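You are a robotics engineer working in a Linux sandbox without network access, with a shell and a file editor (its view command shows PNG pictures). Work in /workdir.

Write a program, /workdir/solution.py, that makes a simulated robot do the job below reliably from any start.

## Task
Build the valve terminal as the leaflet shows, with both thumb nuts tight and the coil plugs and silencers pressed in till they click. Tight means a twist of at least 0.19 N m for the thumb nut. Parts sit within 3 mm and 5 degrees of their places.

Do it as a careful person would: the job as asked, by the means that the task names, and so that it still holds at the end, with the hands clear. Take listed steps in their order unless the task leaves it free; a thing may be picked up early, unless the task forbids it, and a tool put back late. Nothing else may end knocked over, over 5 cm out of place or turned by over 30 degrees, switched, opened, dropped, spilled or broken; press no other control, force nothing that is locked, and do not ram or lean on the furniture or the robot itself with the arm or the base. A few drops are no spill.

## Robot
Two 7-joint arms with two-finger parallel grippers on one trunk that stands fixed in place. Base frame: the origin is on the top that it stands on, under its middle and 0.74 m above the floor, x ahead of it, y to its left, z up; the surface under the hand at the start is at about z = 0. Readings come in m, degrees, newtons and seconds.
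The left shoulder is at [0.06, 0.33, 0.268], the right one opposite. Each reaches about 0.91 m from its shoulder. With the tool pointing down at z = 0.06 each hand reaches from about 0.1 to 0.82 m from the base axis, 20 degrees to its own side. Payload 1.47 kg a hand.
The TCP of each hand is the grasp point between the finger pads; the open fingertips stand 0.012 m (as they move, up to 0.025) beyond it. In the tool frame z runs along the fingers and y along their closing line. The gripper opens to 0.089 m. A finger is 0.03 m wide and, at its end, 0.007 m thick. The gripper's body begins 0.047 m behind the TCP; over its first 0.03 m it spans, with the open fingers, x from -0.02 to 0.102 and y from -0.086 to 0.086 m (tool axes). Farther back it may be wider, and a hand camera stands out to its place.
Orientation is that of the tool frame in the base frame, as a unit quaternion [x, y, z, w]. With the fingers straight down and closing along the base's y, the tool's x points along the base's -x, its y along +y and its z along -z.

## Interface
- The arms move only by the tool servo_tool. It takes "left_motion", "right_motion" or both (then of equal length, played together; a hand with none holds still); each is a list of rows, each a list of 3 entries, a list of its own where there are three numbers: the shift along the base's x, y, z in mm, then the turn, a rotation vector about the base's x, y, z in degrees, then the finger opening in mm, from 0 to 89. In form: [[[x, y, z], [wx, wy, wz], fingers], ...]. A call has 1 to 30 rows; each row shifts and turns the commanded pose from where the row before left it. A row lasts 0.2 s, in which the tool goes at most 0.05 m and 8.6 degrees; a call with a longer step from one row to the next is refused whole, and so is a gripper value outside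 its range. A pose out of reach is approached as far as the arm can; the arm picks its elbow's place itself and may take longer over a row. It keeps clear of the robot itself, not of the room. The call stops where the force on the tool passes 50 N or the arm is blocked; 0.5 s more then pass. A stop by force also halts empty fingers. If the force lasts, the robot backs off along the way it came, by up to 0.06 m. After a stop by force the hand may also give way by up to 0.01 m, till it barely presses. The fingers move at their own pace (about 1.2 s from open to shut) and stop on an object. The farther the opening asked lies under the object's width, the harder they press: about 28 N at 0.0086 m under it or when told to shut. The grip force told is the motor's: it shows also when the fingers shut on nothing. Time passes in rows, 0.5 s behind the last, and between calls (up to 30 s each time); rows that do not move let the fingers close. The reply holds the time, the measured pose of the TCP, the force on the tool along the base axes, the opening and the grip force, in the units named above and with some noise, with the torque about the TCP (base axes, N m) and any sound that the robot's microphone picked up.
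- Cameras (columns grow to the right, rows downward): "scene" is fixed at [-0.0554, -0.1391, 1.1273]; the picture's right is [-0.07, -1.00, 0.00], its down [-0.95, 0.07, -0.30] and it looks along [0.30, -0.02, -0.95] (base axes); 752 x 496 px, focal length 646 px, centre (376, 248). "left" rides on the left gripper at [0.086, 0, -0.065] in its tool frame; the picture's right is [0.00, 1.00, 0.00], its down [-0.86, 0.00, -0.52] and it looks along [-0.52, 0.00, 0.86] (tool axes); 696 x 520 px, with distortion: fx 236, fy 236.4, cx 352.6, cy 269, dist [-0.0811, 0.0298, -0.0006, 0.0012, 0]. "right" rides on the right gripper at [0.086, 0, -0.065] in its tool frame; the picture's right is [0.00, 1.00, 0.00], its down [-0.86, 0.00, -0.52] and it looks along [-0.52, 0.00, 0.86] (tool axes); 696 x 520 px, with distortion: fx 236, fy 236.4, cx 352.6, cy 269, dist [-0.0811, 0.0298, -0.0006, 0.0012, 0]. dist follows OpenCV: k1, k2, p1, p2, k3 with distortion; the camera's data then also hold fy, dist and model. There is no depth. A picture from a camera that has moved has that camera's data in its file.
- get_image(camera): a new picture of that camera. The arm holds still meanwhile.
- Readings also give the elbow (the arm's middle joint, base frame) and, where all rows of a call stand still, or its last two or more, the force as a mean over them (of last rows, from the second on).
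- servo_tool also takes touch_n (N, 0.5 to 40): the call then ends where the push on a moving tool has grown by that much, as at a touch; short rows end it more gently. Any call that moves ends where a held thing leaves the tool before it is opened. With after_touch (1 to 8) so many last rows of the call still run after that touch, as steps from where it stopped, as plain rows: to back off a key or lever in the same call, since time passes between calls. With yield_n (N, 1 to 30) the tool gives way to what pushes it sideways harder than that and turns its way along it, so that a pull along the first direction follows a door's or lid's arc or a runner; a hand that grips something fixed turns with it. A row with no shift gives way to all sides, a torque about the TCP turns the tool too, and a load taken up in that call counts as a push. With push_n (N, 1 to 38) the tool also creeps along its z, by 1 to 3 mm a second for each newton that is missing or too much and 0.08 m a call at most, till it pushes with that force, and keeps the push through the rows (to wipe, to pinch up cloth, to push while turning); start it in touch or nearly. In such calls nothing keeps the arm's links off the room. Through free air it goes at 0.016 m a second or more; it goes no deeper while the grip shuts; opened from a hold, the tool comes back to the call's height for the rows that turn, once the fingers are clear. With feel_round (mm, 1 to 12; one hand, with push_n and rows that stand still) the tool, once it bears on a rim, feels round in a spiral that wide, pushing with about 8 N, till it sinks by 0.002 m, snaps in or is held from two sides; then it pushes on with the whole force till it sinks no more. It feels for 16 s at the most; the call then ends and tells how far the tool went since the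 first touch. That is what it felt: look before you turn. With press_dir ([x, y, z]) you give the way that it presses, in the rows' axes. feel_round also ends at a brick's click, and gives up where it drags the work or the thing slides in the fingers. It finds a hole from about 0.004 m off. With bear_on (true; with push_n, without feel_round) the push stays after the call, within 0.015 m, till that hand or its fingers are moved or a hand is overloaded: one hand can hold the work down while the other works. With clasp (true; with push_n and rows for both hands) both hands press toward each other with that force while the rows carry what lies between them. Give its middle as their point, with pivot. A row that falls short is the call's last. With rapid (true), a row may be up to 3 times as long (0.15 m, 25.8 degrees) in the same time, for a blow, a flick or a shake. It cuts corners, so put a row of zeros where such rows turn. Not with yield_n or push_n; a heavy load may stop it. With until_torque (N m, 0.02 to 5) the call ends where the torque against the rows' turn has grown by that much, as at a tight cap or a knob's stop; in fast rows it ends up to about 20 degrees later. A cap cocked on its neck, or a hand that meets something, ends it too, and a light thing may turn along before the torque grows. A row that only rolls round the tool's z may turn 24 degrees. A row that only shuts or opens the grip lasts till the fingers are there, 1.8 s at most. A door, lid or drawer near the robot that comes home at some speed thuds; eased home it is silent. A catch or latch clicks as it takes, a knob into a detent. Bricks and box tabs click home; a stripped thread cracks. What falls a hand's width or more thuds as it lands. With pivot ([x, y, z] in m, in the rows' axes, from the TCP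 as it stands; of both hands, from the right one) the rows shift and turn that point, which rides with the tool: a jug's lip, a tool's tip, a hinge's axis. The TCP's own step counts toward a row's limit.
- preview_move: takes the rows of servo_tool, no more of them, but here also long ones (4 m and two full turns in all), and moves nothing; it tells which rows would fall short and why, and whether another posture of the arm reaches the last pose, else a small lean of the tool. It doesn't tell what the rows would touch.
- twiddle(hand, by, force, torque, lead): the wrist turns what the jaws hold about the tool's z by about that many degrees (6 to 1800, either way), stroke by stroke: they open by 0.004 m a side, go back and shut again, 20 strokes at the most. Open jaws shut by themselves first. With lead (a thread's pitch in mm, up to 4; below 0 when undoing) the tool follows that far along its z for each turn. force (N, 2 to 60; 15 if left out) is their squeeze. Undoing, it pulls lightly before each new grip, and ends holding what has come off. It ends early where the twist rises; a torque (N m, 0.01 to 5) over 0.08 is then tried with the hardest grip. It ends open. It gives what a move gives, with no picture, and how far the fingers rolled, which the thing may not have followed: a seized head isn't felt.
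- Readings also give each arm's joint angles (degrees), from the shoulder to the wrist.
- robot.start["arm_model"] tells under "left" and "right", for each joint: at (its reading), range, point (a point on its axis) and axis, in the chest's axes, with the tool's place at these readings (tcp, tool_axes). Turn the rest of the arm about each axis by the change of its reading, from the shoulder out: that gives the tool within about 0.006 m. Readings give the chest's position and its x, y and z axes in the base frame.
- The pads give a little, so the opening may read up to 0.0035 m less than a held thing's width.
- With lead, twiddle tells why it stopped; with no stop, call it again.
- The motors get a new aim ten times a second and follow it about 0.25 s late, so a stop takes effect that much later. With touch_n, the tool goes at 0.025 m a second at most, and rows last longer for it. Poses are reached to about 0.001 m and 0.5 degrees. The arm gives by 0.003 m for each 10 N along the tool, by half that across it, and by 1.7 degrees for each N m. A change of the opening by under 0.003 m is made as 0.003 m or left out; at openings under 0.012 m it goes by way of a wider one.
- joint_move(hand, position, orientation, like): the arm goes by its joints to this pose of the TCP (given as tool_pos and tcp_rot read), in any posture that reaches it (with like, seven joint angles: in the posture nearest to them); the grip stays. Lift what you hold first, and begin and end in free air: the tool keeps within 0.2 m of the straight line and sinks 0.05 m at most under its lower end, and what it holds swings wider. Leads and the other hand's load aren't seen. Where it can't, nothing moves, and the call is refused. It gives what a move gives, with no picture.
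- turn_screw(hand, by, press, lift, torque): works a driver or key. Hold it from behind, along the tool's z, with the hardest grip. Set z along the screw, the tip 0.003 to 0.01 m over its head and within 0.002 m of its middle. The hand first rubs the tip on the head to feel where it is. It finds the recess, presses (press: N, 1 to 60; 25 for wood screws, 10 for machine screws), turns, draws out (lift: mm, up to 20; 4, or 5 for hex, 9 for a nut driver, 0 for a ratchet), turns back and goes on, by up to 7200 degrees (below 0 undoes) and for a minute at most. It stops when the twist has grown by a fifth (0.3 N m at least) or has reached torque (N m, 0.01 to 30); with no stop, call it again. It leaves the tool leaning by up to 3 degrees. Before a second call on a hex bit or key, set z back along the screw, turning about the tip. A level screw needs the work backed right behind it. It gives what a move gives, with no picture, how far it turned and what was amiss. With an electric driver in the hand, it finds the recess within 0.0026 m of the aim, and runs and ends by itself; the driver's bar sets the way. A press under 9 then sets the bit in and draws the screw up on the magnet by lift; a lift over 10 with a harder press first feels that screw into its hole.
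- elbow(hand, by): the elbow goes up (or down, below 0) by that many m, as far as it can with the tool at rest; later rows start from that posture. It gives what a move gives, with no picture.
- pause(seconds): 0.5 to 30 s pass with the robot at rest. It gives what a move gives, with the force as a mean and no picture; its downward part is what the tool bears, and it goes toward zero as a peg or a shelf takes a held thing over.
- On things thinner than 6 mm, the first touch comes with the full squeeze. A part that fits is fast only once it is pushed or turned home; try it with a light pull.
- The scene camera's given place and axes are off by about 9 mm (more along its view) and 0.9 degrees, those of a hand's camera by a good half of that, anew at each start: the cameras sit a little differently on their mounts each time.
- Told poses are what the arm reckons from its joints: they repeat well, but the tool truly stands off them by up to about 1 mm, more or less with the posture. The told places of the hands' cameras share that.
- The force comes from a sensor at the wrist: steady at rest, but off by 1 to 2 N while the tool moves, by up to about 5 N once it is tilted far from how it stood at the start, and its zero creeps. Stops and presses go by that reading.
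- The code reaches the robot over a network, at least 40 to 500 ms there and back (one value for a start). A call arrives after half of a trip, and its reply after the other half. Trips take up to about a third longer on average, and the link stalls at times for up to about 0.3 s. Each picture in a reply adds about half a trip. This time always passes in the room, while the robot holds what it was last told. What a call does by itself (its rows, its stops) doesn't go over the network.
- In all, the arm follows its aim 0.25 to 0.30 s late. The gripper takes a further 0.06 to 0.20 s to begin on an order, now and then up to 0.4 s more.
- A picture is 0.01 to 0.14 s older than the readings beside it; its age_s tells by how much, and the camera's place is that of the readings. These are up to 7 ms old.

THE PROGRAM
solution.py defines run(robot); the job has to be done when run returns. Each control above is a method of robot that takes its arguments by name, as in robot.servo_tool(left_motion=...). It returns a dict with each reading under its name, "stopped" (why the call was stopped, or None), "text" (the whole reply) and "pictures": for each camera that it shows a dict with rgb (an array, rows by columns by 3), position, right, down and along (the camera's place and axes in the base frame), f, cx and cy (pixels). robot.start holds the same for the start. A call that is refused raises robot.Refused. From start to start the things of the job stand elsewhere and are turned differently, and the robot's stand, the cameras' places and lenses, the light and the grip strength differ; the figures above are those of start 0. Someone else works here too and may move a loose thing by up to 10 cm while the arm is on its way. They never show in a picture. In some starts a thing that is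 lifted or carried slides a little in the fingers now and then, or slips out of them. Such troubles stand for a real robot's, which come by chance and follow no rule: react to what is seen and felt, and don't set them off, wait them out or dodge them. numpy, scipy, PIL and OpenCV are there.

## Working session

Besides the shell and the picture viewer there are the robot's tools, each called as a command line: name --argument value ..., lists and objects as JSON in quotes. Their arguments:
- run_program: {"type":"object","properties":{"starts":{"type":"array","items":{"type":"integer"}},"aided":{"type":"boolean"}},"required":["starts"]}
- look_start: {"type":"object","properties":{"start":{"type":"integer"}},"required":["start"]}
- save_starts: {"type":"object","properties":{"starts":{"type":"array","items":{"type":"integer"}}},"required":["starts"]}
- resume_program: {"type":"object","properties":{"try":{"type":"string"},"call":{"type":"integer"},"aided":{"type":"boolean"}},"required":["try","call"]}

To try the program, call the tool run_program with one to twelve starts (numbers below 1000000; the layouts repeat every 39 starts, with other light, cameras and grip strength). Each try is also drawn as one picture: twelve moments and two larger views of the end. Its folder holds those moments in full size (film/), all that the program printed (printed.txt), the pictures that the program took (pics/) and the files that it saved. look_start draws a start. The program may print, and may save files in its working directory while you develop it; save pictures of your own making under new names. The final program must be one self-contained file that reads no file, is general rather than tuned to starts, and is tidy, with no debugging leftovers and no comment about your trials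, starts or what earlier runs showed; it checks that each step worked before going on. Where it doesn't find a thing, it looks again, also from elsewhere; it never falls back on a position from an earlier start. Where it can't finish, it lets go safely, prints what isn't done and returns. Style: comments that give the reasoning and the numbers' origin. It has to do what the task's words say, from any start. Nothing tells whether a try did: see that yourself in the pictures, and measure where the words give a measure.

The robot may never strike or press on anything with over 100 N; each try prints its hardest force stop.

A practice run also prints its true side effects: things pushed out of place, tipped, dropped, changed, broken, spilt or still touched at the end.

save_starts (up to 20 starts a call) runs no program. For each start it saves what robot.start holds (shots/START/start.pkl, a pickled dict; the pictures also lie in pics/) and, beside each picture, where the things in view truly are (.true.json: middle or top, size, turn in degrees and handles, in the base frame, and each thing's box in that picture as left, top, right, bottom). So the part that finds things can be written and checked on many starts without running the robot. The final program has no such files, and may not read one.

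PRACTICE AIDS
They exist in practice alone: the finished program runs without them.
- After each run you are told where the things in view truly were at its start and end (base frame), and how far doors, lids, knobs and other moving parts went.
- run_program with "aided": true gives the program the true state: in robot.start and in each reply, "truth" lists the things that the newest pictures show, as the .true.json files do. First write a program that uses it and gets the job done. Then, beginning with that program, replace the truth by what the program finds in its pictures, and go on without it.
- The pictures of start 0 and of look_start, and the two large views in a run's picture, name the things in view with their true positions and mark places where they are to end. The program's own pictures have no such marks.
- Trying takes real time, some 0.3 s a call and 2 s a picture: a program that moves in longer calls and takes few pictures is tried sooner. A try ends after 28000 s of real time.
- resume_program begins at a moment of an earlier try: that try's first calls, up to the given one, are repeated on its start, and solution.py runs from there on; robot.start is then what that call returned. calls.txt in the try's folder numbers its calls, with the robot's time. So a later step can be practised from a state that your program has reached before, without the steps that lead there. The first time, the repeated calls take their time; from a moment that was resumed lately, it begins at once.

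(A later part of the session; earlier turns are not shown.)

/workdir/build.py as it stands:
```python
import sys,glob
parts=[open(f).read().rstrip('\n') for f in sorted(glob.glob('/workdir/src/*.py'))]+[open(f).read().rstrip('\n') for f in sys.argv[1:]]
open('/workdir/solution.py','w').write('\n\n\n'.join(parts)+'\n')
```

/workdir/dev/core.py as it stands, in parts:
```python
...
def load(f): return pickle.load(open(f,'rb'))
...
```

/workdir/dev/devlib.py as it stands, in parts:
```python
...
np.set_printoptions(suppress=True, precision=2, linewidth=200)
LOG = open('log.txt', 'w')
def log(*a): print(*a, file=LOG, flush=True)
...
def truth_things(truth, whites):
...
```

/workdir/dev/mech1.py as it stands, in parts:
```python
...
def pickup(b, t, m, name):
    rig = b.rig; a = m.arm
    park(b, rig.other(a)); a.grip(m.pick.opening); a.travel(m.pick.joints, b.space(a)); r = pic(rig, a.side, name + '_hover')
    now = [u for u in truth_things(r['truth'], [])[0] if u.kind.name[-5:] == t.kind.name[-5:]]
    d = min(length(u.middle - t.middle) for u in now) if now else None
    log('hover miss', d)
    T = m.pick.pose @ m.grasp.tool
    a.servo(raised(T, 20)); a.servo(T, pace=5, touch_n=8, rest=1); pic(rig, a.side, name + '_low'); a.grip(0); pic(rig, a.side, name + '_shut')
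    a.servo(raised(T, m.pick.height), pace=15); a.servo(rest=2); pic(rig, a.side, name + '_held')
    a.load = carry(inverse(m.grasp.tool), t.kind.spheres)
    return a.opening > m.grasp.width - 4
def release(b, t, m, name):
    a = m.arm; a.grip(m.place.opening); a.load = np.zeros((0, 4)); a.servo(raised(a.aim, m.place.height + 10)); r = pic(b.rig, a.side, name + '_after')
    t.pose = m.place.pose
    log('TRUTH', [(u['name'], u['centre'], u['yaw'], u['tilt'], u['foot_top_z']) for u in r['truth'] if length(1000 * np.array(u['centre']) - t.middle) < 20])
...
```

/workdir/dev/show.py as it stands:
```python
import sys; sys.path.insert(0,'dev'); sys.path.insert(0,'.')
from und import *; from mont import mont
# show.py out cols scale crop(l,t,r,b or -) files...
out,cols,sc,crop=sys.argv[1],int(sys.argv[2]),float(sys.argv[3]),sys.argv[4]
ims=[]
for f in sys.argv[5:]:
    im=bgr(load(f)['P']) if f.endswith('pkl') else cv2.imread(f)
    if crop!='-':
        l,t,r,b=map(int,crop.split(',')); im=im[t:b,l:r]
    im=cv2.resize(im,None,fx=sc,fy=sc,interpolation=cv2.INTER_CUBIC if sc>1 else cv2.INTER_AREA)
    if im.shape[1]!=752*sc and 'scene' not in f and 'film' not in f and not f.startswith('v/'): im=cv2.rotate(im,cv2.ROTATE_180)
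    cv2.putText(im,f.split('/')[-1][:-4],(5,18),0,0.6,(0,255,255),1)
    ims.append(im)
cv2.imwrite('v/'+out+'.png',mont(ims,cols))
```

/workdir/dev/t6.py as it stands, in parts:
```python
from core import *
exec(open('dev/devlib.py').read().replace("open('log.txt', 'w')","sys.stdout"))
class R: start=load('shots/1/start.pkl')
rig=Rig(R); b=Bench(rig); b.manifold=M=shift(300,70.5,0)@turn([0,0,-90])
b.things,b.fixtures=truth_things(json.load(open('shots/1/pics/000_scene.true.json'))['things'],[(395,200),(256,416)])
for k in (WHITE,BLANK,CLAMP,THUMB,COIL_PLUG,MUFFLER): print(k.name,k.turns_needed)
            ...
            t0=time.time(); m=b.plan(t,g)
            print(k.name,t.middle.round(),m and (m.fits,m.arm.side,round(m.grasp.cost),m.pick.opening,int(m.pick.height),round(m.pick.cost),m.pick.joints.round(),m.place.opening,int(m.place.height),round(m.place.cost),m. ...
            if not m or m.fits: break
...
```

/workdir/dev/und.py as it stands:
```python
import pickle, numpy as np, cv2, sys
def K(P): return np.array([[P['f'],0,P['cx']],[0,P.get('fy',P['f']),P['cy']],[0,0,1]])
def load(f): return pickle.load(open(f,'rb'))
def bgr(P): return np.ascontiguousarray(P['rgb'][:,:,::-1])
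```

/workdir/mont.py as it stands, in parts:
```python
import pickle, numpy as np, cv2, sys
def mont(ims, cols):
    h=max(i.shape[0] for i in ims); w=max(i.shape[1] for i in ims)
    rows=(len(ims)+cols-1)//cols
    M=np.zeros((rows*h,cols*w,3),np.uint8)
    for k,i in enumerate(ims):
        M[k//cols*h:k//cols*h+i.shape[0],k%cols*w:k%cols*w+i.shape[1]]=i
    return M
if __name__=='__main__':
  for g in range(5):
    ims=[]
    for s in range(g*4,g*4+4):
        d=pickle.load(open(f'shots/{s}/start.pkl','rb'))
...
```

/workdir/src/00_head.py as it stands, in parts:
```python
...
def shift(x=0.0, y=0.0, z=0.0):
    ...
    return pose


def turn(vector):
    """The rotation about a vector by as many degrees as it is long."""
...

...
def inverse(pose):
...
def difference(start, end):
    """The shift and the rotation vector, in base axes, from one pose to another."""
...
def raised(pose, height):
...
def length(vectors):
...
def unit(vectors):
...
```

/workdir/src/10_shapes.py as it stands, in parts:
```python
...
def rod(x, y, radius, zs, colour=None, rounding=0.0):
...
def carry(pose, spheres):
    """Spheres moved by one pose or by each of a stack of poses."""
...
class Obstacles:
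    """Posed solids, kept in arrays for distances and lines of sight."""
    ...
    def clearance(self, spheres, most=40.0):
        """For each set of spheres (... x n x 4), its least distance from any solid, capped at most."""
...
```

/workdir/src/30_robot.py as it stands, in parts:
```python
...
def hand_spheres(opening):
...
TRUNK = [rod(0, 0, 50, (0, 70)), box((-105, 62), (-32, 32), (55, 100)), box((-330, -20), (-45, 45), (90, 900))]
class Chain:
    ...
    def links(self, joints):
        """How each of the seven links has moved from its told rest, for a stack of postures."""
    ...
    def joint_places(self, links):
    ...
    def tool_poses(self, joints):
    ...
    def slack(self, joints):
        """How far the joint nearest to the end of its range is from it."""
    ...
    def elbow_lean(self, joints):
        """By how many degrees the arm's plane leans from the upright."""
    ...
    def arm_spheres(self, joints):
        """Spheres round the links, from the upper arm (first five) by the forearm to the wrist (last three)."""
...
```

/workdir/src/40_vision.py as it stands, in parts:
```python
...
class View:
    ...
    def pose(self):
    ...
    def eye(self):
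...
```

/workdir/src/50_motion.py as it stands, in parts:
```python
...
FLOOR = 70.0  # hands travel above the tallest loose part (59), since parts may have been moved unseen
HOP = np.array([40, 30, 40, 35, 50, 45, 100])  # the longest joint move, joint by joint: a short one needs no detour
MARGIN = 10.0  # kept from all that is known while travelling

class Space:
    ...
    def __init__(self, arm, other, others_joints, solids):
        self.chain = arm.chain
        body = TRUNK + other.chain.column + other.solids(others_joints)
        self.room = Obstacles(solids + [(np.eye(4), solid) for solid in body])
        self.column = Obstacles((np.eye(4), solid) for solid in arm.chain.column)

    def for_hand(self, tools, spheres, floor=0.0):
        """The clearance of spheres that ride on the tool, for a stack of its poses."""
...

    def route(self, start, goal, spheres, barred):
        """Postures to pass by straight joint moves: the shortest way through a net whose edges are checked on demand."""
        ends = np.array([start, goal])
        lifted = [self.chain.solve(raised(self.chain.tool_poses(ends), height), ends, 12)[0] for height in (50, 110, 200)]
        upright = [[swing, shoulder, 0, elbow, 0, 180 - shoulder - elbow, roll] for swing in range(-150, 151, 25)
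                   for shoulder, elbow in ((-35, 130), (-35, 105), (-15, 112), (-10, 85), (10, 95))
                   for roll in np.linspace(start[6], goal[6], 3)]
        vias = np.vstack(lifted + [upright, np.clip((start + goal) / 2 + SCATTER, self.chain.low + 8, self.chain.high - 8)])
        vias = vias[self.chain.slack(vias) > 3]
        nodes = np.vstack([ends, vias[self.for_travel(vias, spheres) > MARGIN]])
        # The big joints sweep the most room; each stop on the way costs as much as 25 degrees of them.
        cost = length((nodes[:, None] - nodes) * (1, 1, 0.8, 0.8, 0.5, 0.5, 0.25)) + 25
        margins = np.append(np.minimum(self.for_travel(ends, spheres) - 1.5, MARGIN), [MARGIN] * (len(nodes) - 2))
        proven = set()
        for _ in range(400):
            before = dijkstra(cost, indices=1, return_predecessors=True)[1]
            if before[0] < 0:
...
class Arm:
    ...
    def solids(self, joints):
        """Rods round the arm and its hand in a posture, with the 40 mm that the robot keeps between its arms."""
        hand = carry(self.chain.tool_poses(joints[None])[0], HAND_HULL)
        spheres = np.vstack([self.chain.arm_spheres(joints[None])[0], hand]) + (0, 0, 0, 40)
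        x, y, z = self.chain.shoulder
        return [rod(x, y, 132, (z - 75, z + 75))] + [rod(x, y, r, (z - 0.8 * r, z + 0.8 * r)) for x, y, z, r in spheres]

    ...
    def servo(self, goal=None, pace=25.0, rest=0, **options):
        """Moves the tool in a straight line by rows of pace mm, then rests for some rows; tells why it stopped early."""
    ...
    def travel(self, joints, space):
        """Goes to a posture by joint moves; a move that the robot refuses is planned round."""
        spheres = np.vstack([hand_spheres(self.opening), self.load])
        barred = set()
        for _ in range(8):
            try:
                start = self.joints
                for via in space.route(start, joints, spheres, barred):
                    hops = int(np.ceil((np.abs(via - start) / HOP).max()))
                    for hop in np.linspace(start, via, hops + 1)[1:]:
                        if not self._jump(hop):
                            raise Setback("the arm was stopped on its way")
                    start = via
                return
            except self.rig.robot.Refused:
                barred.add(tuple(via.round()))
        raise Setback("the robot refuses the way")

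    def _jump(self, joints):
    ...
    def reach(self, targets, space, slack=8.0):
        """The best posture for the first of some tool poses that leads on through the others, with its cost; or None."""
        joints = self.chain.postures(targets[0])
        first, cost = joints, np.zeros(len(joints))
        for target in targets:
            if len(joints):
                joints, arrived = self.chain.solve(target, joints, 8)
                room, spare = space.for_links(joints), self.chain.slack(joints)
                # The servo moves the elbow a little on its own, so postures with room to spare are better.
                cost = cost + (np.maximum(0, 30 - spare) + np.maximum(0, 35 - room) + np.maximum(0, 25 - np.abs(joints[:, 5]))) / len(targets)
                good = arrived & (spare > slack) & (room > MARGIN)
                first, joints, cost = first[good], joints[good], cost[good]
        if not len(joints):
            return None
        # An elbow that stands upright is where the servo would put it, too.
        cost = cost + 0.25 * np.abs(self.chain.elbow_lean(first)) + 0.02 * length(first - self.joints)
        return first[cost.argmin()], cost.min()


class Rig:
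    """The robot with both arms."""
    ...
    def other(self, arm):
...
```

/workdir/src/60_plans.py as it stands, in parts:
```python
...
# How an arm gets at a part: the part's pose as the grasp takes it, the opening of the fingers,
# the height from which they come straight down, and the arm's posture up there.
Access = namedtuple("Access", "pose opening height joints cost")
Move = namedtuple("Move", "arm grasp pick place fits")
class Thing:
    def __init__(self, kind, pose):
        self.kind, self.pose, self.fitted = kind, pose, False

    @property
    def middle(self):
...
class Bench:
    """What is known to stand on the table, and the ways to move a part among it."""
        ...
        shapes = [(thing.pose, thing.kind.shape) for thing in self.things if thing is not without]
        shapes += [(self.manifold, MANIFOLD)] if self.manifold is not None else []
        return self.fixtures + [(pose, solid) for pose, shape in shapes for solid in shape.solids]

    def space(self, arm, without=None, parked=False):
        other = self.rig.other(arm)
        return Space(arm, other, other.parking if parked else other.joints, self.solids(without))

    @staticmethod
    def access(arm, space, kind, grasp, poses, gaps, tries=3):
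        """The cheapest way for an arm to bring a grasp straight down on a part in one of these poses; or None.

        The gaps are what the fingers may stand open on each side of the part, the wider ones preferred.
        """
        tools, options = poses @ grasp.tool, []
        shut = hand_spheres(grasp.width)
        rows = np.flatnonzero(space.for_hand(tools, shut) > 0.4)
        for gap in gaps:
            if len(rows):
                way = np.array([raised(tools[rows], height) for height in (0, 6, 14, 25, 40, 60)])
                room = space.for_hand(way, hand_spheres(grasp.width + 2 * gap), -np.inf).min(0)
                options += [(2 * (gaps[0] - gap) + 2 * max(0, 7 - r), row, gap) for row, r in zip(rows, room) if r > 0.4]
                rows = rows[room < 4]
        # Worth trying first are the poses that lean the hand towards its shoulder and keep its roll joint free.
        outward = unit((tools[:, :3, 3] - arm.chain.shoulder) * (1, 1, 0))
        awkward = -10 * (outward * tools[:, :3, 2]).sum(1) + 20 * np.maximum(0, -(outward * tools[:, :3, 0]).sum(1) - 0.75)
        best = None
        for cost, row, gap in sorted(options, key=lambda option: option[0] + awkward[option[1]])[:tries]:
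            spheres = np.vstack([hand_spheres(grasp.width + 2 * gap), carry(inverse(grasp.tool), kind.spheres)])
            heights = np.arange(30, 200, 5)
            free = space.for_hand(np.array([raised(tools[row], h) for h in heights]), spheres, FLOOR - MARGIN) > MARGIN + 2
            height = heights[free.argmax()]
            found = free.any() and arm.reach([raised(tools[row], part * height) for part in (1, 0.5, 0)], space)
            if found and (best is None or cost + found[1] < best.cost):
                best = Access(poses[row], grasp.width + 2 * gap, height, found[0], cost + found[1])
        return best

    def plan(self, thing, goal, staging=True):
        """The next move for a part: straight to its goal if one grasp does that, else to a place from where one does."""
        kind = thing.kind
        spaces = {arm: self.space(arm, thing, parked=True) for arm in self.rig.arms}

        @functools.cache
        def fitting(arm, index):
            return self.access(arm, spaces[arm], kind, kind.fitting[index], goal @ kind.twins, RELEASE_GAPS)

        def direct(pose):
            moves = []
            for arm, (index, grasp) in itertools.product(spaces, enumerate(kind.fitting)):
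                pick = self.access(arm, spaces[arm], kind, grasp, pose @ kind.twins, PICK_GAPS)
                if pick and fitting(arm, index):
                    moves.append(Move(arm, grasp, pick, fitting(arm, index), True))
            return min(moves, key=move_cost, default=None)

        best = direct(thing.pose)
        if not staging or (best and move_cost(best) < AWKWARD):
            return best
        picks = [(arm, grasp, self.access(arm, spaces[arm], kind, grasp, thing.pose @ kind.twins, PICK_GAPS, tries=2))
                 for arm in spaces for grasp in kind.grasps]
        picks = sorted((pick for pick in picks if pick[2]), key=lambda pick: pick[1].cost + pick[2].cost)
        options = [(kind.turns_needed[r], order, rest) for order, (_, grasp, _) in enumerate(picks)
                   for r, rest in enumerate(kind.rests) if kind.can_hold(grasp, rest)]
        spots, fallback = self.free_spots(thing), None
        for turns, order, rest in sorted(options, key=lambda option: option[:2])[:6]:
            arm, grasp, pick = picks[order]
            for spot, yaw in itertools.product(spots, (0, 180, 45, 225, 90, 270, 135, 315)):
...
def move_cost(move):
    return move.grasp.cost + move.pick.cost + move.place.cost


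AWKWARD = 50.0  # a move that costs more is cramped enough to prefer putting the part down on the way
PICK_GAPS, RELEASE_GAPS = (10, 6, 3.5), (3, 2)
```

View /workdir/runs/012_start1/film.png

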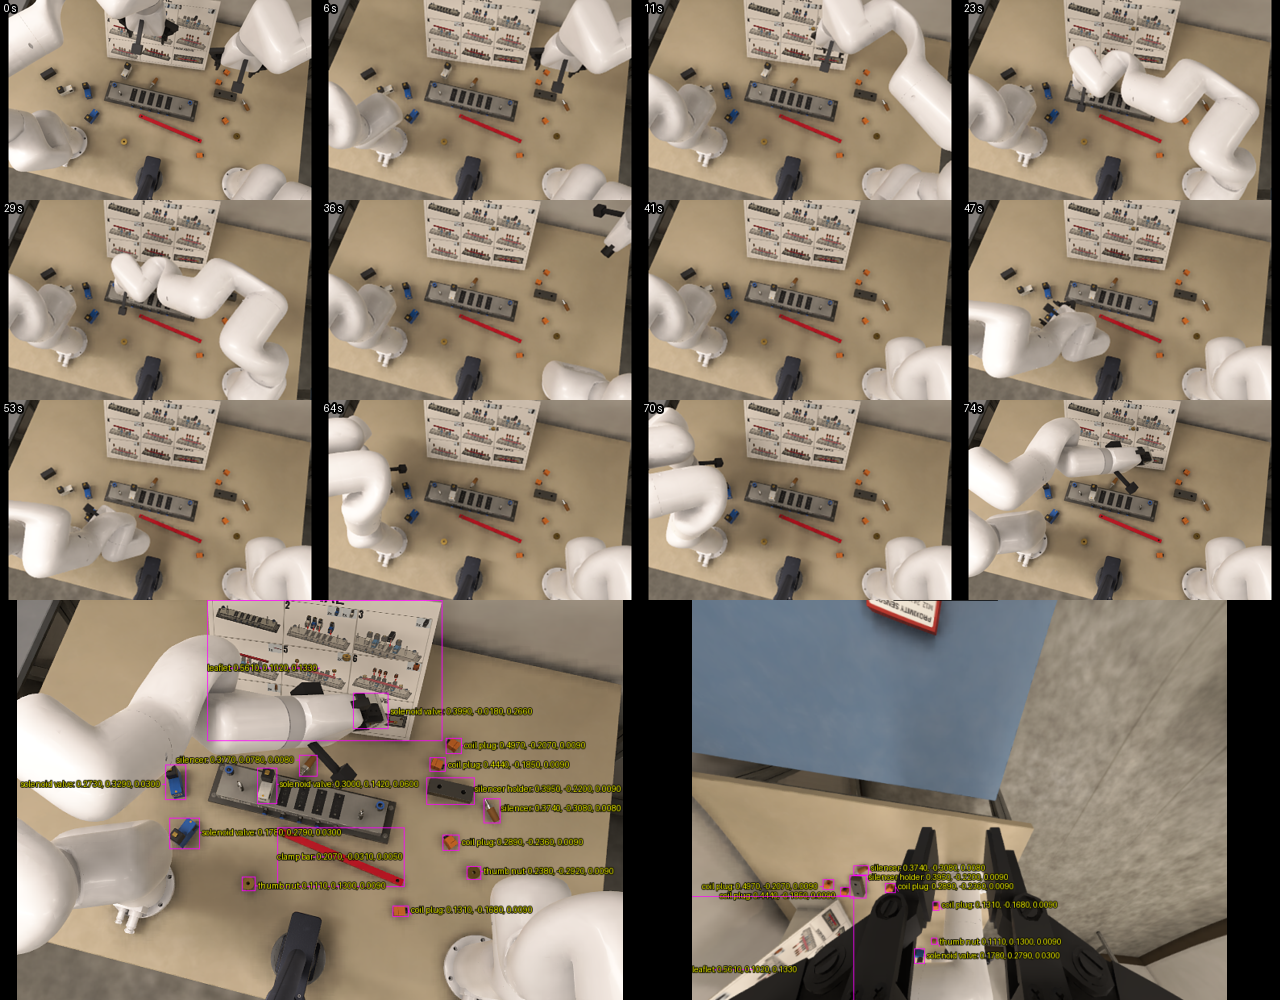

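```bash
cd /workdir; cat > dev/t9.py <<'E'
from core import *
class R: start=load('shots/1/start.pkl')
rig=Rig(R); L,Rr=rig.arms
for q in ([14,-20,71,163,-12,76,153],[-22,-22,44,149,-74,-36,-34],[12,-18,24,150,-37,2,-82]):
    q=np.array([q],float); T=L.chain.tool_poses(q)[0]
    print(L.chain.joint_places(L.chain.links(q))[0].round()); print(T.round(2))
    hs=carry(T,hand_spheres(74)); links=L.chain.arm_spheres(q)[0]; I=np.eye(4)
    for name,sol in (('trunk',TRUNK),('col',L.chain.column)):
        o=Obstacles((I,s) for s in sol); c=o.clearance(hs[:,None],200); c2=o.clearance(links[:,None],200)
        print(name,int(c.min()),hand_spheres(74)[c.argmin()].round().astype(int).tolist(),c2.round())
E
python dev/t9.py
```

```text
[[ 60. 330. 268.]
 [ 60. 330. 268.]
 [-37. 354. 543.]
 [-33. 302. 549.]
 [ 80. 104. 282.]
 [ 80. 104. 282.]
 [129. 139. 175.]]
[[  0.17   0.94   0.3  174.68]
 [  0.48  -0.35   0.81 259.62]
 [  0.86   0.    -0.51  98.95]
 [  0.     0.     0.     1.  ]]
trunk 81 [0, 0, -236, 44] [200 200 200 172 133  99  65  43]
col 21 [0, -75, -46, 12] [  6  75 157 142  87  45  42  82]
[[ 60. 330. 268.]
 [ 60. 330. 268.]
 [-42. 289. 540.]
 [  4. 268. 554.]
 [306. 208. 384.]
 [306. 208. 384.]
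 [313.  89. 355.]]
[[ -0.83  -0.21   0.51 389.79]
 [ -0.54   0.54  -0.65  -8.12]
 [ -0.14  -0.81  -0.56 271.04]
 [  0.     0.     0.     1.  ]]
trunk 200 [-12, -40, 5, 4] [200 194 179 139 156 195 200 200]
col 178 [0, 0, -236, 44] [  5  73 154 146 113  92 100 139]
[[ 60. 330. 268.]
 [ 60. 330. 268.]
 [-28. 349. 547.]
 [ 12. 319. 562.]
 [272. 164. 384.]
 [272. 164. 384.]
 [341.  67. 352.]]
[[ -0.74  -0.19   0.64 437.21]
 [ -0.49   0.82  -0.31  20.09]
 [ -0.46  -0.54  -0.7  247.05]
 [  0.     0.     0.     1.  ]]
trunk 200 [-12, -40, 5, 4] [200 200 200 190 179 189 200 200]
col 200 [-12, -40, 5, 4] [  8  78 159 153 119  92  96 134]
```

```bash
cd /workdir; cat > dev/t8.py <<'E'
from core import *
exec(open('dev/devlib.py').read().replace("open('log.txt', 'w')","sys.stdout"))
class R: start=load('shots/1/start.pkl')
rig=Rig(R); b=Bench(rig); b.manifold=M=shift(300,70.5,0)@turn([0,0,-90])
b.things,b.fixtures=truth_things(json.load(open('shots/1/pics/000_scene.true.json'))['things'],[(395,200),(256,416)])
t=b.things[1]
for a in rig.arms:
    sp=b.space(a,t,True)
    for g in t.kind.grasps:
        T=t.pose@g.tool; c=sp.for_hand(T[None],hand_spheres(g.width))[0]
        if T[2,2]<-0.4:
            r=b.access(a,sp,t.kind,g,t.pose[None],PICK_GAPS)
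            print(a.side,g.width,T[:3,2],T[:3,0],round(c),r and (r.cost.round(),r.joints.round()))
E
python dev/t8.py
```

```text
left 22 [ 0.  0. -1.] [-0.94  0.34  0.  ] -21 None
left 22 [ 0.  0. -1.] [ 0.94 -0.34  0.  ] 16 None
left 22.0 [ 0.81 -0.3  -0.5 ] [-0.47  0.17 -0.87] -78 None
left 22.0 [ 0.81 -0.3  -0.5 ] [ 0.47 -0.17  0.87] -78 None
left 22.0 [ 0.47 -0.17 -0.87] [-0.81  0.3  -0.5 ] -77 None
left 22.0 [ 0.47 -0.17 -0.87] [ 0.81 -0.3   0.5 ] -77 None
left 22.0 [ 0. -0. -1.] [-0.94  0.34 -0.  ] -32 None
left 22.0 [ 0. -0. -1.] [ 0.94 -0.34  0.  ] 7 None
left 22.0 [-0.47  0.17 -0.87] [-0.81  0.3   0.5 ] 2 None
left 22.0 [-0.47  0.17 -0.87] [ 0.81 -0.3  -0.5 ] -6 None
left 22.0 [-0.81  0.3  -0.5 ] [-0.47  0.17  0.87] -14 None
left 22.0 [-0.81  0.3  -0.5 ] [ 0.47 -0.17 -0.87] -35 None
left 54.0 [ 0.3   0.81 -0.5 ] [-0.17 -0.47 -0.87] -37 None
left 54.0 [ 0.3   0.81 -0.5 ] [0.17 0.47 0.87] 2 (np.float64(24.0), array([ 15., -20.,  70., 163., -12.,  77., 153.]))
left 54.0 [ 0.17  0.47 -0.87] [-0.3  -0.81 -0.5 ] 2 None
left 54.0 [ 0.17  0.47 -0.87] [0.3  0.81 0.5 ] 2 None
left 54.0 [ 0.  0. -1.] [-0.34 -0.94 -0.  ] -2 None
left 54.0 [ 0.  0. -1.] [0.34 0.94 0.  ] -2 None
left 54.0 [-0.17 -0.47 -0.87] [-0.3  -0.81  0.5 ] 2 None
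left 54.0 [-0.17 -0.47 -0.87] [ 0.3   0.81 -0.5 ] 2 None
left 54.0 [-0.3  -0.81 -0.5 ] [-0.17 -0.47  0.87] 0 None
left 54.0 [-0.3  -0.81 -0.5 ] [ 0.17  0.47 -0.87] -37 None
right 22 [ 0.  0. -1.] [-0.94  0.34  0.  ] -36 None
right 22 [ 0.  0. -1.] [ 0.94 -0.34  0.  ] -36 None
right 22.0 [ 0.81 -0.3  -0.5 ] [-0.47  0.17 -0.87] -78 None
right 22.0 [ 0.81 -0.3  -0.5 ] [ 0.47 -0.17  0.87] -78 None
right 22.0 [ 0.47 -0.17 -0.87] [-0.81  0.3  -0.5 ] -86 None
right 22.0 [ 0.47 -0.17 -0.87] [ 0.81 -0.3   0.5 ] -86 None
right 22.0 [ 0. -0. -1.] [-0.94  0.34 -0.  ] -47 None
right 22.0 [ 0. -0. -1.] [ 0.94 -0.34  0.  ] -47 None
right 22.0 [-0.47  0.17 -0.87] [-0.81  0.3   0.5 ] 2 None
right 22.0 [-0.47  0.17 -0.87] [ 0.81 -0.3  -0.5 ] -6 None
right 22.0 [-0.81  0.3  -0.5 ] [-0.47  0.17  0.87] -14 None
right 22.0 [-0.81  0.3  -0.5 ] [ 0.47 -0.17 -0.87] -35 None
right 54.0 [ 0.3   0.81 -0.5 ] [-0.17 -0.47 -0.87] -37 None
right 54.0 [ 0.3   0.81 -0.5 ] [0.17 0.47 0.87] 2 None
right 54.0 [ 0.17  0.47 -0.87] [-0.3  -0.81 -0.5 ] -5 None
right 54.0 [ 0.17  0.47 -0.87] [0.3  0.81 0.5 ] -5 None
right 54.0 [ 0.  0. -1.] [-0.34 -0.94 -0.  ] -47 None
right 54.0 [ 0.  0. -1.] [0.34 0.94 0.  ] -47 None
right 54.0 [-0.17 -0.47 -0.87] [-0.3  -0.81  0.5 ] -14 None
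right 54.0 [-0.17 -0.47 -0.87] [ 0.3   0.81 -0.5 ] -14 None
right 54.0 [-0.3  -0.81 -0.5 ] [-0.17 -0.47  0.87] 0 None
right 54.0 [-0.3  -0.81 -0.5 ] [ 0.17  0.47 -0.87] -37 None
```

```bash
cd /workdir; python - <<'E'
p='src/50_motion.py'; s=open(p).read()
s=s.replace('''        body = TRUNK + other.chain.column + other.solids(others_joints)
        self.room = Obstacles(solids + [(np.eye(4), solid) for solid in body])
        self.column = Obstacles((np.eye(4), solid) for solid in arm.chain.column)
''','''        body = [(np.eye(4), solid) for solid in TRUNK + other.chain.column + other.solids(others_joints)]
        column = [(np.eye(4), solid) for solid in arm.chain.column]
        self.room, self.column, self.body = Obstacles(solids + body), Obstacles(column), Obstacles(body + column)
''')
s=s.replace("rod(x, y, 132, (z - 75, z + 75))","rod(x, y, 122, (z - 75, z + 75))")
s=s.replace('''                    hops = int(np.ceil((np.abs(via - start) / HOP).max()))
                    for hop in np.linspace(start, via, hops + 1)[1:]:
                        if not self._jump(hop):''','''                    hops = np.linspace(start, via, int(np.ceil((np.abs(via - start) / HOP).max())) + 1)[1:-1]
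                    for hop in [*hops[np.abs(hops[:, 5]) > STRAIGHT_WRIST], via]:
                        if not self._jump(hop):''')
s=s.replace("vias = vias[self.chain.slack(vias) > 3]","vias = vias[(self.chain.slack(vias) > 3) & (np.abs(vias[:, 5]) > STRAIGHT_WRIST)]")
s=s.replace("MARGIN = 10.0","STRAIGHT_WRIST = 16.0  # bent less than this, a tool pose hardly tells one posture from another\nMARGIN = 10.0")
s=s.replace('''                cost = cost + (np.maximum(0, 30 - spare) + np.maximum(0, 35 - room) + np.maximum(0, 25 - np.abs(joints[:, 5]))) / len(targets)
                good = arrived & (spare > slack) & (room > MARGIN)''','''                cramp = np.maximum(0, 30 - spare) + np.maximum(0, 35 - room) + np.maximum(0, 30 - np.abs(joints[:, 5]))
                cost = cost + cramp / len(targets)
                good = arrived & (spare > slack) & (room > MARGIN) & (np.abs(joints[:, 5]) > STRAIGHT_WRIST)''')
s=s.replace('''        # An elbow that stands upright is where the servo would put it, too.
        cost = cost + 0.25 * np.abs(self.chain.elbow_lean(first)) + 0.02 * length(first - self.joints)''','''        # The servo favours an upright elbow; a wrist bent backwards or rolled far takes a wide swing to get to.
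        cost = cost + 0.25 * np.abs(self.chain.elbow_lean(first)) + 0.01 * length(first - self.joints)
        cost = cost + 15 * (first[:, 5] < 0) + 0.1 * np.maximum(0, np.abs(first[:, [2, 4]]) - 60).sum(1)''')
open(p,'w').write(s)

p='src/60_plans.py'; s=open(p).read()
old=s[s.index("    @staticmethod\n    def access"):s.index("    def plan(")]
new='''    @staticmethod
    def access(arm, space, thing, grasp, pose, gaps, tries=3):
        """The cheapest way for an arm to get a grasp on to a part in this pose; or None.

        The gaps are what the fingers may stand open on each side of the part, the wider ones preferred.
        """
        poses = pose @ thing.kind.twins
        tools, options = poses @ grasp.tool, []
        usable = space.for_hand(tools, hand_spheres(grasp.width)) > 0.4
        for side, tool in thing.barred:
            usable &= (side != arm.side) | (length(difference(np.broadcast_to(tool, tools.shape), tools)) > 20)
        rows = np.flatnonzero(usable)
        for gap in gaps:
            if len(rows):
                spheres = hand_spheres(grasp.width + 2 * gap)
                way = np.array([raised(tools[rows], height) for height in (0, 6, 14, LIFT)])
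                room = space.for_hand(way, spheres, -np.inf).min(0)
                cost = 2 * (gaps[0] - gap) + 2 * np.maximum(0, 7 - room)
                cost += np.maximum(0, 22 - space.body.clearance(carry(way, spheres)).min(0))
                options += [(c, row, grasp.width + 2 * gap) for c, row, r in zip(cost, rows, room) if r > 0.4]
                rows = rows[room < 4]
        # Worth trying first are the poses that lean the hand towards its shoulder and keep its roll joint free.
        outward = unit((tools[:, :3, 3] - arm.chain.shoulder) * (1, 1, 0))
        awkward = -10 * (outward * tools[:, :3, 2]).sum(1) + 20 * np.maximum(0, -(outward * tools[:, :3, 0]).sum(1) - 0.75)
        load, best = carry(inverse(grasp.tool), thing.kind.spheres), None
        for cost, row, opening in sorted(options, key=lambda option: option[0] + awkward[option[1]])[:tries]:
            above = raised(tools[row], LIFT)
            hover = space.way_up(above, hand_spheres(opening), load)
            found = hover is not None and arm.reach([hover, above, tools[row]], space)
            if found and (best is None or cost + found[1] < best.cost):
                best = Access(poses[row], opening, hover, found[0], cost + found[1])
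        return best

'''
s=s.replace(old,new)
s=s.replace("spaces[arm], kind, kind.fitting[index], goal @ kind.twins,","spaces[arm], thing, kind.fitting[index], goal,")
s=s.replace("spaces[arm], kind, grasp, pose @ kind.twins,","spaces[arm], thing, grasp, pose,").replace("spaces[arm], kind, grasp, thing.pose @ kind.twins,","spaces[arm], thing, grasp, thing.pose,")
s=s.replace('"pose opening height joints cost"','"pose opening hover joints cost"').replace("# the height from which they come straight down, and the arm's posture up there.","# the tool's pose in free air from which it comes down, and the arm's posture up there.")
s=s.replace("        self.kind, self.pose, self.fitted = kind, pose, False\n","        self.kind, self.pose, self.fitted = kind, pose, False\n        self.barred = []  # arms and tool poses that turned out not to work\n")
s=s.replace("    return move.grasp.cost + move.pick.cost + move.place.cost","    return move.grasp.cost + move.pick.cost + move.place.cost + 0.02 * length(move.pick.joints - move.place.joints)")
s=s.replace("PICK_GAPS, RELEASE_GAPS","LIFT = 25.0  # the last stretch down to a part, and the first one up, is always plumb\nPICK_GAPS, RELEASE_GAPS")
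s=s.replace("AWKWARD = 50.0","AWKWARD = 56.0")
open(p,'w').write(s)

p='src/50_motion.py'; s=open(p).read()
s=s.replace('''    def route(self''','''    def way_up(self, tool, hand, load):
        """The nearest pose in free air that a straight move from this one gets to: plumb if it can, else slanting."""
        slants = [Z + 0.8 * turn(angle * Z)[:3, 0] for angle in range(0, 360, 45)]
        for way in [Z] + sorted(slants, key=lambda slant: slant @ tool[:3, 2]):
            tools = np.array([shift(*(rise * way)) @ tool for rise in range(0, 130, 5)])
            both = np.vstack([hand, load])
            passable = np.minimum.accumulate(self.for_hand(tools, hand if way is Z else both)) > 0.4
            free = passable & (self.for_hand(tools, both, FLOOR - MARGIN) > MARGIN + 2)
            if free.any():
                return tools[free.argmax()]
        return None

    def route(self''')
open(p,'w').write(s)
p='dev/t6.py'; s=open(p).read()
s=s.replace("int(m.pick.height)","m.pick.hover[:3,2].round(1)").replace("int(m.place.height),","")
open(p,'w').write(s)
p='dev/mech1.py'; s=open(p).read()
s=s.replace("a.servo(raised(T, 20)); a.servo(T","a.servo(raised(T, LIFT)); a.servo(T").replace("a.servo(raised(T, m.pick.height), pace=15)","a.servo(raised(T, LIFT), pace=15); a.servo(m.pick.hover, pace=15)").replace("a.servo(raised(a.aim, m.place.height + 10))","a.servo(raised(a.aim, LIFT)); a.servo(raised(m.place.hover, 5))")
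open(p,'w').write(s)
E
python dev/t6.py | tail -n +7 | sed 's/array//g; s/np.float64//g; s/  */ /g' | cut -c1-220; python build.py dev/devlib.py dev/mech1.py
```

```text
white valve [395. 200. 30.] (True, 'right', 0, 42, ([ 0., 0., -1.]), 1, ([ 59., 36., -0., 85., 0., 59., -108.]), 28, 1, ([ 64., 18., -0., 113., 0., 49., -116.])) 0.89
blue valve [178. 279. 30.] (True, 'left', 0, 42, ([ 0., 0., -1.]), 45, ([ 79., -29., -45., 157., 153., -48., -143.]), 28, 17, ([ 44., -20., -0., 156., -0., 44., -136.])) 2.58
white valve [256. 416. 30.] (True, 'left', 0, 42, ([ 0., 0., -1.]), 35, ([ -99., -28., 62., 150., -147., -49., 64.]), 28, 12, ([ 49., -14., -0., 151., -0., 43., -131.])) 0.58
blue valve [273. 329. 30.] (True, 'right', 0, 42, ([ 0., 0., -1.]), 17, ([ 49., 64., 50., 49., -44., 81., -123.]), 28, 1, ([ 55., -3., -0., 141., -0., 42., -125.])) 0.59
blanking block [308. 513. 15.] (True, 'left', 0, 42, ([ 0., 0., -1.]), 12, ([-34., -21., -0., 158., 0., 43., -75.]), 28, 10, ([ 52., -9., -0., 146., 0., 43., -128.])) 0.86
clamp bar [207. -31. 5.] (True, 'left', 0, 34, ([ 0., 0., -1.]), 2, ([ 26., 3., 44., 137., -3., 41., -26.]), 20, 12, ([ 52., -9., 0., 145., 0., 44., -38.])) 1.47
thumb nut [ 238. -292. 8.] (True, 'left', 0, 44.6, ([ 0., 0., -1.]), 25, ([ 40., 57., 52., 70., -44., 72., 68.]), 30.6, 16, ([ 30., -34., 0., 165., 0., 49., -60.])) 1.45
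thumb nut [111. 130. 8.] (True, 'right', 0, 44.6, ([ 0., 0., -1.]), 3, ([ 84., 9., 0., 128., -0., 43., 105.]), 30.6, 1, ([ 50., -13., 0., 148., 0., 44., -40.])) 0.9
coil plug [ 444. -185. 9.] (True, 'right', 0, 30, ([ 0.1, 0.8, -0.6]), 23, ([ -70., 13., 66., 145., 64., 49., -141.]), 24, 3, ([ 74., 14., -0., 121., -50., 46., -70.])) 1.01
coil plug [ 497. -207. 9.] (False, 'right', 12, (38.0), ([ 0., 0., -1.]), 3, ([ 15., 7., 0., 131., -0., 42., 130.]), (38.0), 4, ([ 78., 4., -47., 137., 5., 41., -17.])) 2.07
coil plug [ 420. -110. 9.] (True, 'left', 0, 38, ([ 0.6, 0.6, -0.6]), 4, ([ 68., 46., 3., 81., -50., 87., 135.]), 24, 3, ([ 54., 8., 2., 124., -19., 78., -25.])) 0.58
coil plug [ 289. -236. 9.] (True, 'left', 0, 38, ([-0.5, -0.6, -0.6]), 2, ([ 51., 34., 1., 104., 70., 59., -129.]), 24, 3, ([ 58., 13., 0., 118., -18., 81., -24.])) 0.55
coil plug [ 131. -168. 9.] (False, 'left', 12, (38.0), ([-0., -0., -1.]), 12, ([ 77., 17., -0., 118., 0., 45., 4.]), (38.0), 4, ([ 76., -3., 0., 143., 0., 40., 121.])) 1.67
coil plug [160. -50. 9.] (True, 'left', 3, 38, ([-0.5, -0.5, -0.7]), 3, ([ 12., -4., 42., 150., 69., 51., -136.]), 24, 8, ([ 65., 33., -0., 91., -18., 98., -21.])) 0.34
silencer [377. 78. 9.] (False, 'right', 12, (27.0), ([-0., -0., -1.]), 17, ([ 52., 21., 0., 110., -0., 52., -3.]), (35.0), 3, ([ 47., 14., -0., 122., 3., 42., 134.])) 1.96
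silencer [400. 50. 9.] (True, 'right', 0, 35, ([-0. , 0.8, -0.5]), 14, ([ 73., 15., -42., 139., 103., 56., -143.]), 21, 11, ([ 59., 24., -4., 109., 52., 43., 77.])) 1.27
silencer [ 374. -308. 9.] (False, 'left', 12, (35.0), ([ 0., 0., -1.]), 1, ([ 66., 66., 0., 35., -3., 80., -76.]), (35.0), 1, ([ 52., 24., 0., 107., -3., 47., -126.])) 1.89
silencer [ 420. -110. 9.] (True, 'left', 3, 35, ([ 0.7, 0. , -0.7]), 18, ([ 70., 20., -6., 122., -75., 41., 126.]), 21, 2, ([ 69., 51., -2., 63., -15., 108., -22.])) 0.51
```

run_program --starts '[1]' --aided true

```text
start 1: the program crashed; ended at 58 s after 42 calls; force stops 0; side effects: vt valve is still touched; picture: runs/013_start1/film.png
truly, at the start (base frame, m): solenoid valve middle [0.395, 0.2, 0.03], turned -103.0 degrees; solenoid valve middle [0.178, 0.279, 0.03], turned 70.0 degrees; solenoid valve middle [0.256, 0.416, 0.03], turned 37.0 degrees; solenoid valve middle [0.273, 0.329, 0.03], turned -62.0 degrees; blanking block middle [0.308, 0.513, 0.015], turned 49.0 degrees; clamp bar middle [0.207, -0.031, 0.005], turned 81.0 degrees; thumb nut middle [0.238, -0.292, 0.009], turned 82.0 degrees; thumb nut middle [0.111, 0.13, 0.009], turned 84.0 degrees; silencer middle [0.377, 0.078, 0.008], turned 55.0 degrees; silencer middle [0.374, -0.308, 0.008], turned -142.0 degrees; coil plug middle [0.444, -0.185, 0.009], turned -97.0 degrees; coil plug middle [0.497, -0.207, 0.009], turned 65.0 degrees; coil plug middle [0.289, -0.236, 0.009], turned 48.0 degrees; coil plug middle [0.131, -0.168, 0.009], turned -73.0 degrees; leaflet middle [0.561, 0.102, 0.133], turned -84.0 degrees; silencer holder middle [0.395, -0.22, 0.009], turned -90.0 degrees
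truly, at the end (base frame, m): solenoid valve middle [0.392, 0.203, 0.03], turned -100.0 degrees; solenoid valve middle [0.25, -0.075, 0.241], turned -32.0 degrees; solenoid valve middle [0.256, 0.416, 0.03], turned 37.0 degrees; solenoid valve middle [0.273, 0.329, 0.03], turned -62.0 degrees; blanking block middle [0.308, 0.513, 0.015], turned 49.0 degrees; clamp bar middle [0.207, -0.031, 0.005], turned 81.0 degrees; thumb nut middle [0.238, -0.292, 0.009], turned 82.0 degrees; thumb nut middle [0.111, 0.13, 0.009], turned 84.0 degrees; silencer middle [0.377, 0.078, 0.008], turned 55.0 degrees; silencer middle [0.374, -0.308, 0.008], turned -142.0 degrees; coil plug middle [0.444, -0.185, 0.009], turned -97.0 degrees; coil plug middle [0.497, -0.207, 0.009], turned 65.0 degrees; coil plug middle [0.289, -0.236, 0.009], turned 48.0 degrees; coil plug middle [0.131, -0.168, 0.009], turned -73.0 degrees; silencer holder middle [0.395, -0.22, 0.009], turned -90.0 degrees; sensor carton middle [0.245, -0.9, 0.009], turned -6.0 degrees
Traceback (most recent call last):
  File "solution.py", line 1081, in run
    a.travel(m.place.joints, b.space(a, t)); pic(rig, a.side, name + '_over')
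    ~~~~~~~~^^^^^^^^^^^^^^^^^^^^^^^^^^^^^^^
  File "solution.py", line 717, in travel
    for via in space.route(start, joints, spheres, barred):
               ~~~~~~~~~~~^^^^^^^^^^^^^^^^^^^^^^^^^^^^^^^^
  File "solution.py", line 641, in route
    raise Setback("no free way for the arm")
<run_path>.Setback: no free way for the arm
```

```bash
cd /workdir; cat > lg.sh <<'E'
#!/bin/bash
f=$(ls -d runs/$1_*)/log.txt
grep -vE "^  #" $f | cut -c1-${2:-200}; grep -E "left the|reach|sound|passed its|blocked" $f | cut -c1-300; grep -o "dq.*" $f | sort -k2 -n | tail -2
E
chmod +x lg.sh; ./lg.sh 013
```

```text
PART white valve right True
hover miss 0.0
LOST
PART blue valve left True
hover miss 0.0
   REFUSED joint_move it found no way there; nothing moved [  44.  -19.   -0.  156.   -0.   43. -136.]
  #16 21s servo r  [384.2 203.  116.9] F [-0.3 -0.2  0.3] T [ 0.02 -0.05  0.  ] w 0.0 q [  55   36    4   85   -3   59 -107] stopped in row 4 (right hand): the held thing left the tool; the commanded pose is now the measured one ['stopped in row 4 (right hand): the held thing left the tool; the comm
dq 2.8
dq 3.0
```

```bash
cd /workdir; cat runs/013_start1/log.txt | grep -v get_i | cut -c1-170 | tail -n +6; python dev/show.py a 2 1 - runs/013_start1/{p0_0_shut,p0_0_held,p1_0_shut,p1_0_held}.pkl
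```

```text
  #5 10s servo r  [ 352.1 -172.5  353.7] F [ 0.  -0.2  0. ] T [0.02 0.   0.  ] w 41.7 q [  63  -32  -25  122  -13   87 -138]    
  #6 11s joint r  [395.3 -44.3 331.4] F [-0.1  0.  -0.1] T [-0.02 -0.02  0.  ] w 41.7 q [  60   -9  -15  110   -8   78 -128]    dq 1.4
  #7 13s joint r  [408.1  90.7 247.6] F [ 0.  -0.2  0.2] T [0.02 0.   0.  ] w 41.7 q [  62   14  -10   97   -4   69 -118]    dq 2.0
  #8 14s joint r  [384.2 202.8 116. ] F [-0.2  0.  -0.3] T [-0.01 -0.02  0.  ] w 41.7 q [  57   36    2   85   -2   59 -107]    dq 2.5
hover miss 0.0
  #10 16s servo r  [384.  202.1  66.2] F [ 0.3 -0.1  0.3] T [0.02 0.05 0.01] w 41.7 q [  56   40    3   88   -2   53 -107]    
  #11 17s servo r {'touch_n': 8} [384.  202.5  40.9] F [ 0.2 -0.3  0.3] T [0.04 0.04 0.01] w 41.7 q [  56   42    3   88   -3   50 -107]    
  #13 19s servo r  [384.  202.5  41.1] F [0.1 0.  0.3] T [0.02 0.02 0.01] w 21.9 q [  56   42    3   88   -3   50 -107]    
  #15 20s servo r  [384.1 202.4  66.5] F [ 0.1 -0.2  0.5] T [-0.02 -0.01  0.01] w 21.9 q [  56   40    4   88   -3   53 -107]    
  #16 21s servo r  [384.2 203.  116.9] F [-0.3 -0.2  0.3] T [ 0.02 -0.05  0.  ] w 0.0 q [  55   36    4   85   -3   59 -107] stopped in row 4 (right hand): the held thing
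  #17 22s servo r  [384.2 202.9 116.4] F [-0.1 -0.3  0.1] T [ 0.03 -0.02  0.  ] w 0.0 q [  55   36    4   85   -3   59 -107]    
LOST
PART blue valve left True
  #19 26s joint r  [481.2   8.9 288. ] F [-0.1  0.2  0. ] T [-0.03 -0.01  0.  ] w 0.0 q [ 37  12   3  92  -2  76 -89]    dq 0.3
  #20 27s joint r  [ 444.9 -194.6  414. ] F [ 0.  -0.1  0.5] T [0.02 0.01 0.01] w 0.0 q [ 18 -11   2  98  -1  93 -71]    dq 0.7
  #21 29s joint r  [ 306.2 -330.3  482.2] F [-0.4  0.   0.2] T [-0.02 -0.04  0.01] w 0.0 q [  0 -35   0 105   0 110 -53]    dq 0.2
  #22 30s joint r  [ 319.1 -547.8  400.7] F [-0.2 -0.1  0. ] T [ 0.   -0.03  0.  ] w 0.0 q [-41 -25   0 112   0  93 -27]    dq 0.6
  #23 32s joint r  [ 129.2 -725.3  303.6] F [0.  0.1 0.1] T [-0.02  0.01  0.  ] w 0.0 q [-77 -15  -3 120  -1  75   1]    dq 3.0
  #24 33s servo l  [130.2 725.6 304.3] F [-0.3 -0.1  0.1] T [ 0.02 -0.05  0.  ] w 42.0 q [-77 -15  -2 120  -1  75   1]    
  #25 36s joint l  [145.  807.3 433.2] F [-0.1 -0.4  0.2] T [ 0.05 -0.03 -0.07] w 42.0 q [-77 -20   8 117 -32  58  39]    dq 1.7
  #26 38s joint l  [261.7 804.9 593.1] F [ 0.1 -0.1  0.1] T [ 0.    0.   -0.01] w 42.0 q [-80 -24  20 114 -63  40  77]    dq 1.2
  #27 40s joint l  [354.4 727.1 349.5] F [-0.1  0.4 -0.4] T [ 0.   -0.04 -0.03] w 42.0 q [-103  -27   33  136 -103  -17   83]    dq 2.8
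  #28 42s joint l  [412.5 424.3 194.2] F [-0.2  0.6 -1. ] T [-0.06 -0.11 -0.02] w 42.0 q [ -71  -27   38  146 -130  -32  113]    dq 0.7
  #29 44s joint l  [228.2 276.  116.6] F [-0.1  0.1  0.2] T [-0.01 -0.03 -0.01] w 42.0 q [ -43  -29   45  157 -153  -48  140]    dq 2.2
hover miss 0.0
  #31 46s servo l  [188.1 275.6  66.3] F [-0.1  0.2 -0.1] T [-0.02 -0.01  0.  ] w 42.0 q [ -29  -23   38  166 -155  -35  147]    
  #32 47s servo l {'touch_n': 8} [189.1 275.2  41.5] F [0. 0. 0.] T [ 0.   -0.01  0.01] w 42.0 q [ -28  -15   41  166 -159  -27  152]    
  #34 49s servo l  [189.  275.3  41.4] F [-0.2  0.   0.1] T [ 0.   -0.04  0.01] w 21.9 q [ -28  -15   41  166 -159  -27  152]    
  #36 51s servo l  [188.5 275.6  66.1] F [-0.1 -0.1 -1. ] T [ 0.02 -0.03  0.  ] w 21.9 q [ -29  -23   38  166 -155  -35  147]    
  #37 52s servo l  [228.7 275.2 116.1] F [-0.4 -0.2 -1.2] T [ 0.03 -0.08  0.  ] w 21.9 q [ -39  -26   43  156 -155  -47  143]    
  #38 54s servo l  [228.7 275.3 115.9] F [-0.3 -0.1 -1.1] T [ 0.02 -0.06  0.  ] w 21.9 q [ -39  -26   43  156 -155  -46  143]    
  #40 56s joint l  [258.3  78.3 156.3] F [-0.2  0.  -1.5] T [-0.05 -0.03  0.04] w 21.9 q [ -17  -26   39  155 -117  -41   74]    dq 1.1
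  #41 58s joint l  [240.  -71.9 252.2] F [-0.3  0.6 -1.8] T [-0.17 -0.04  0.07] w 21.9 q [  5 -25  36 154 -79 -35   5]    dq 2.3
   REFUSED joint_move it found no way there; nothing moved [  44.  -19.   -0.  156.   -0.   43. -136.]
```

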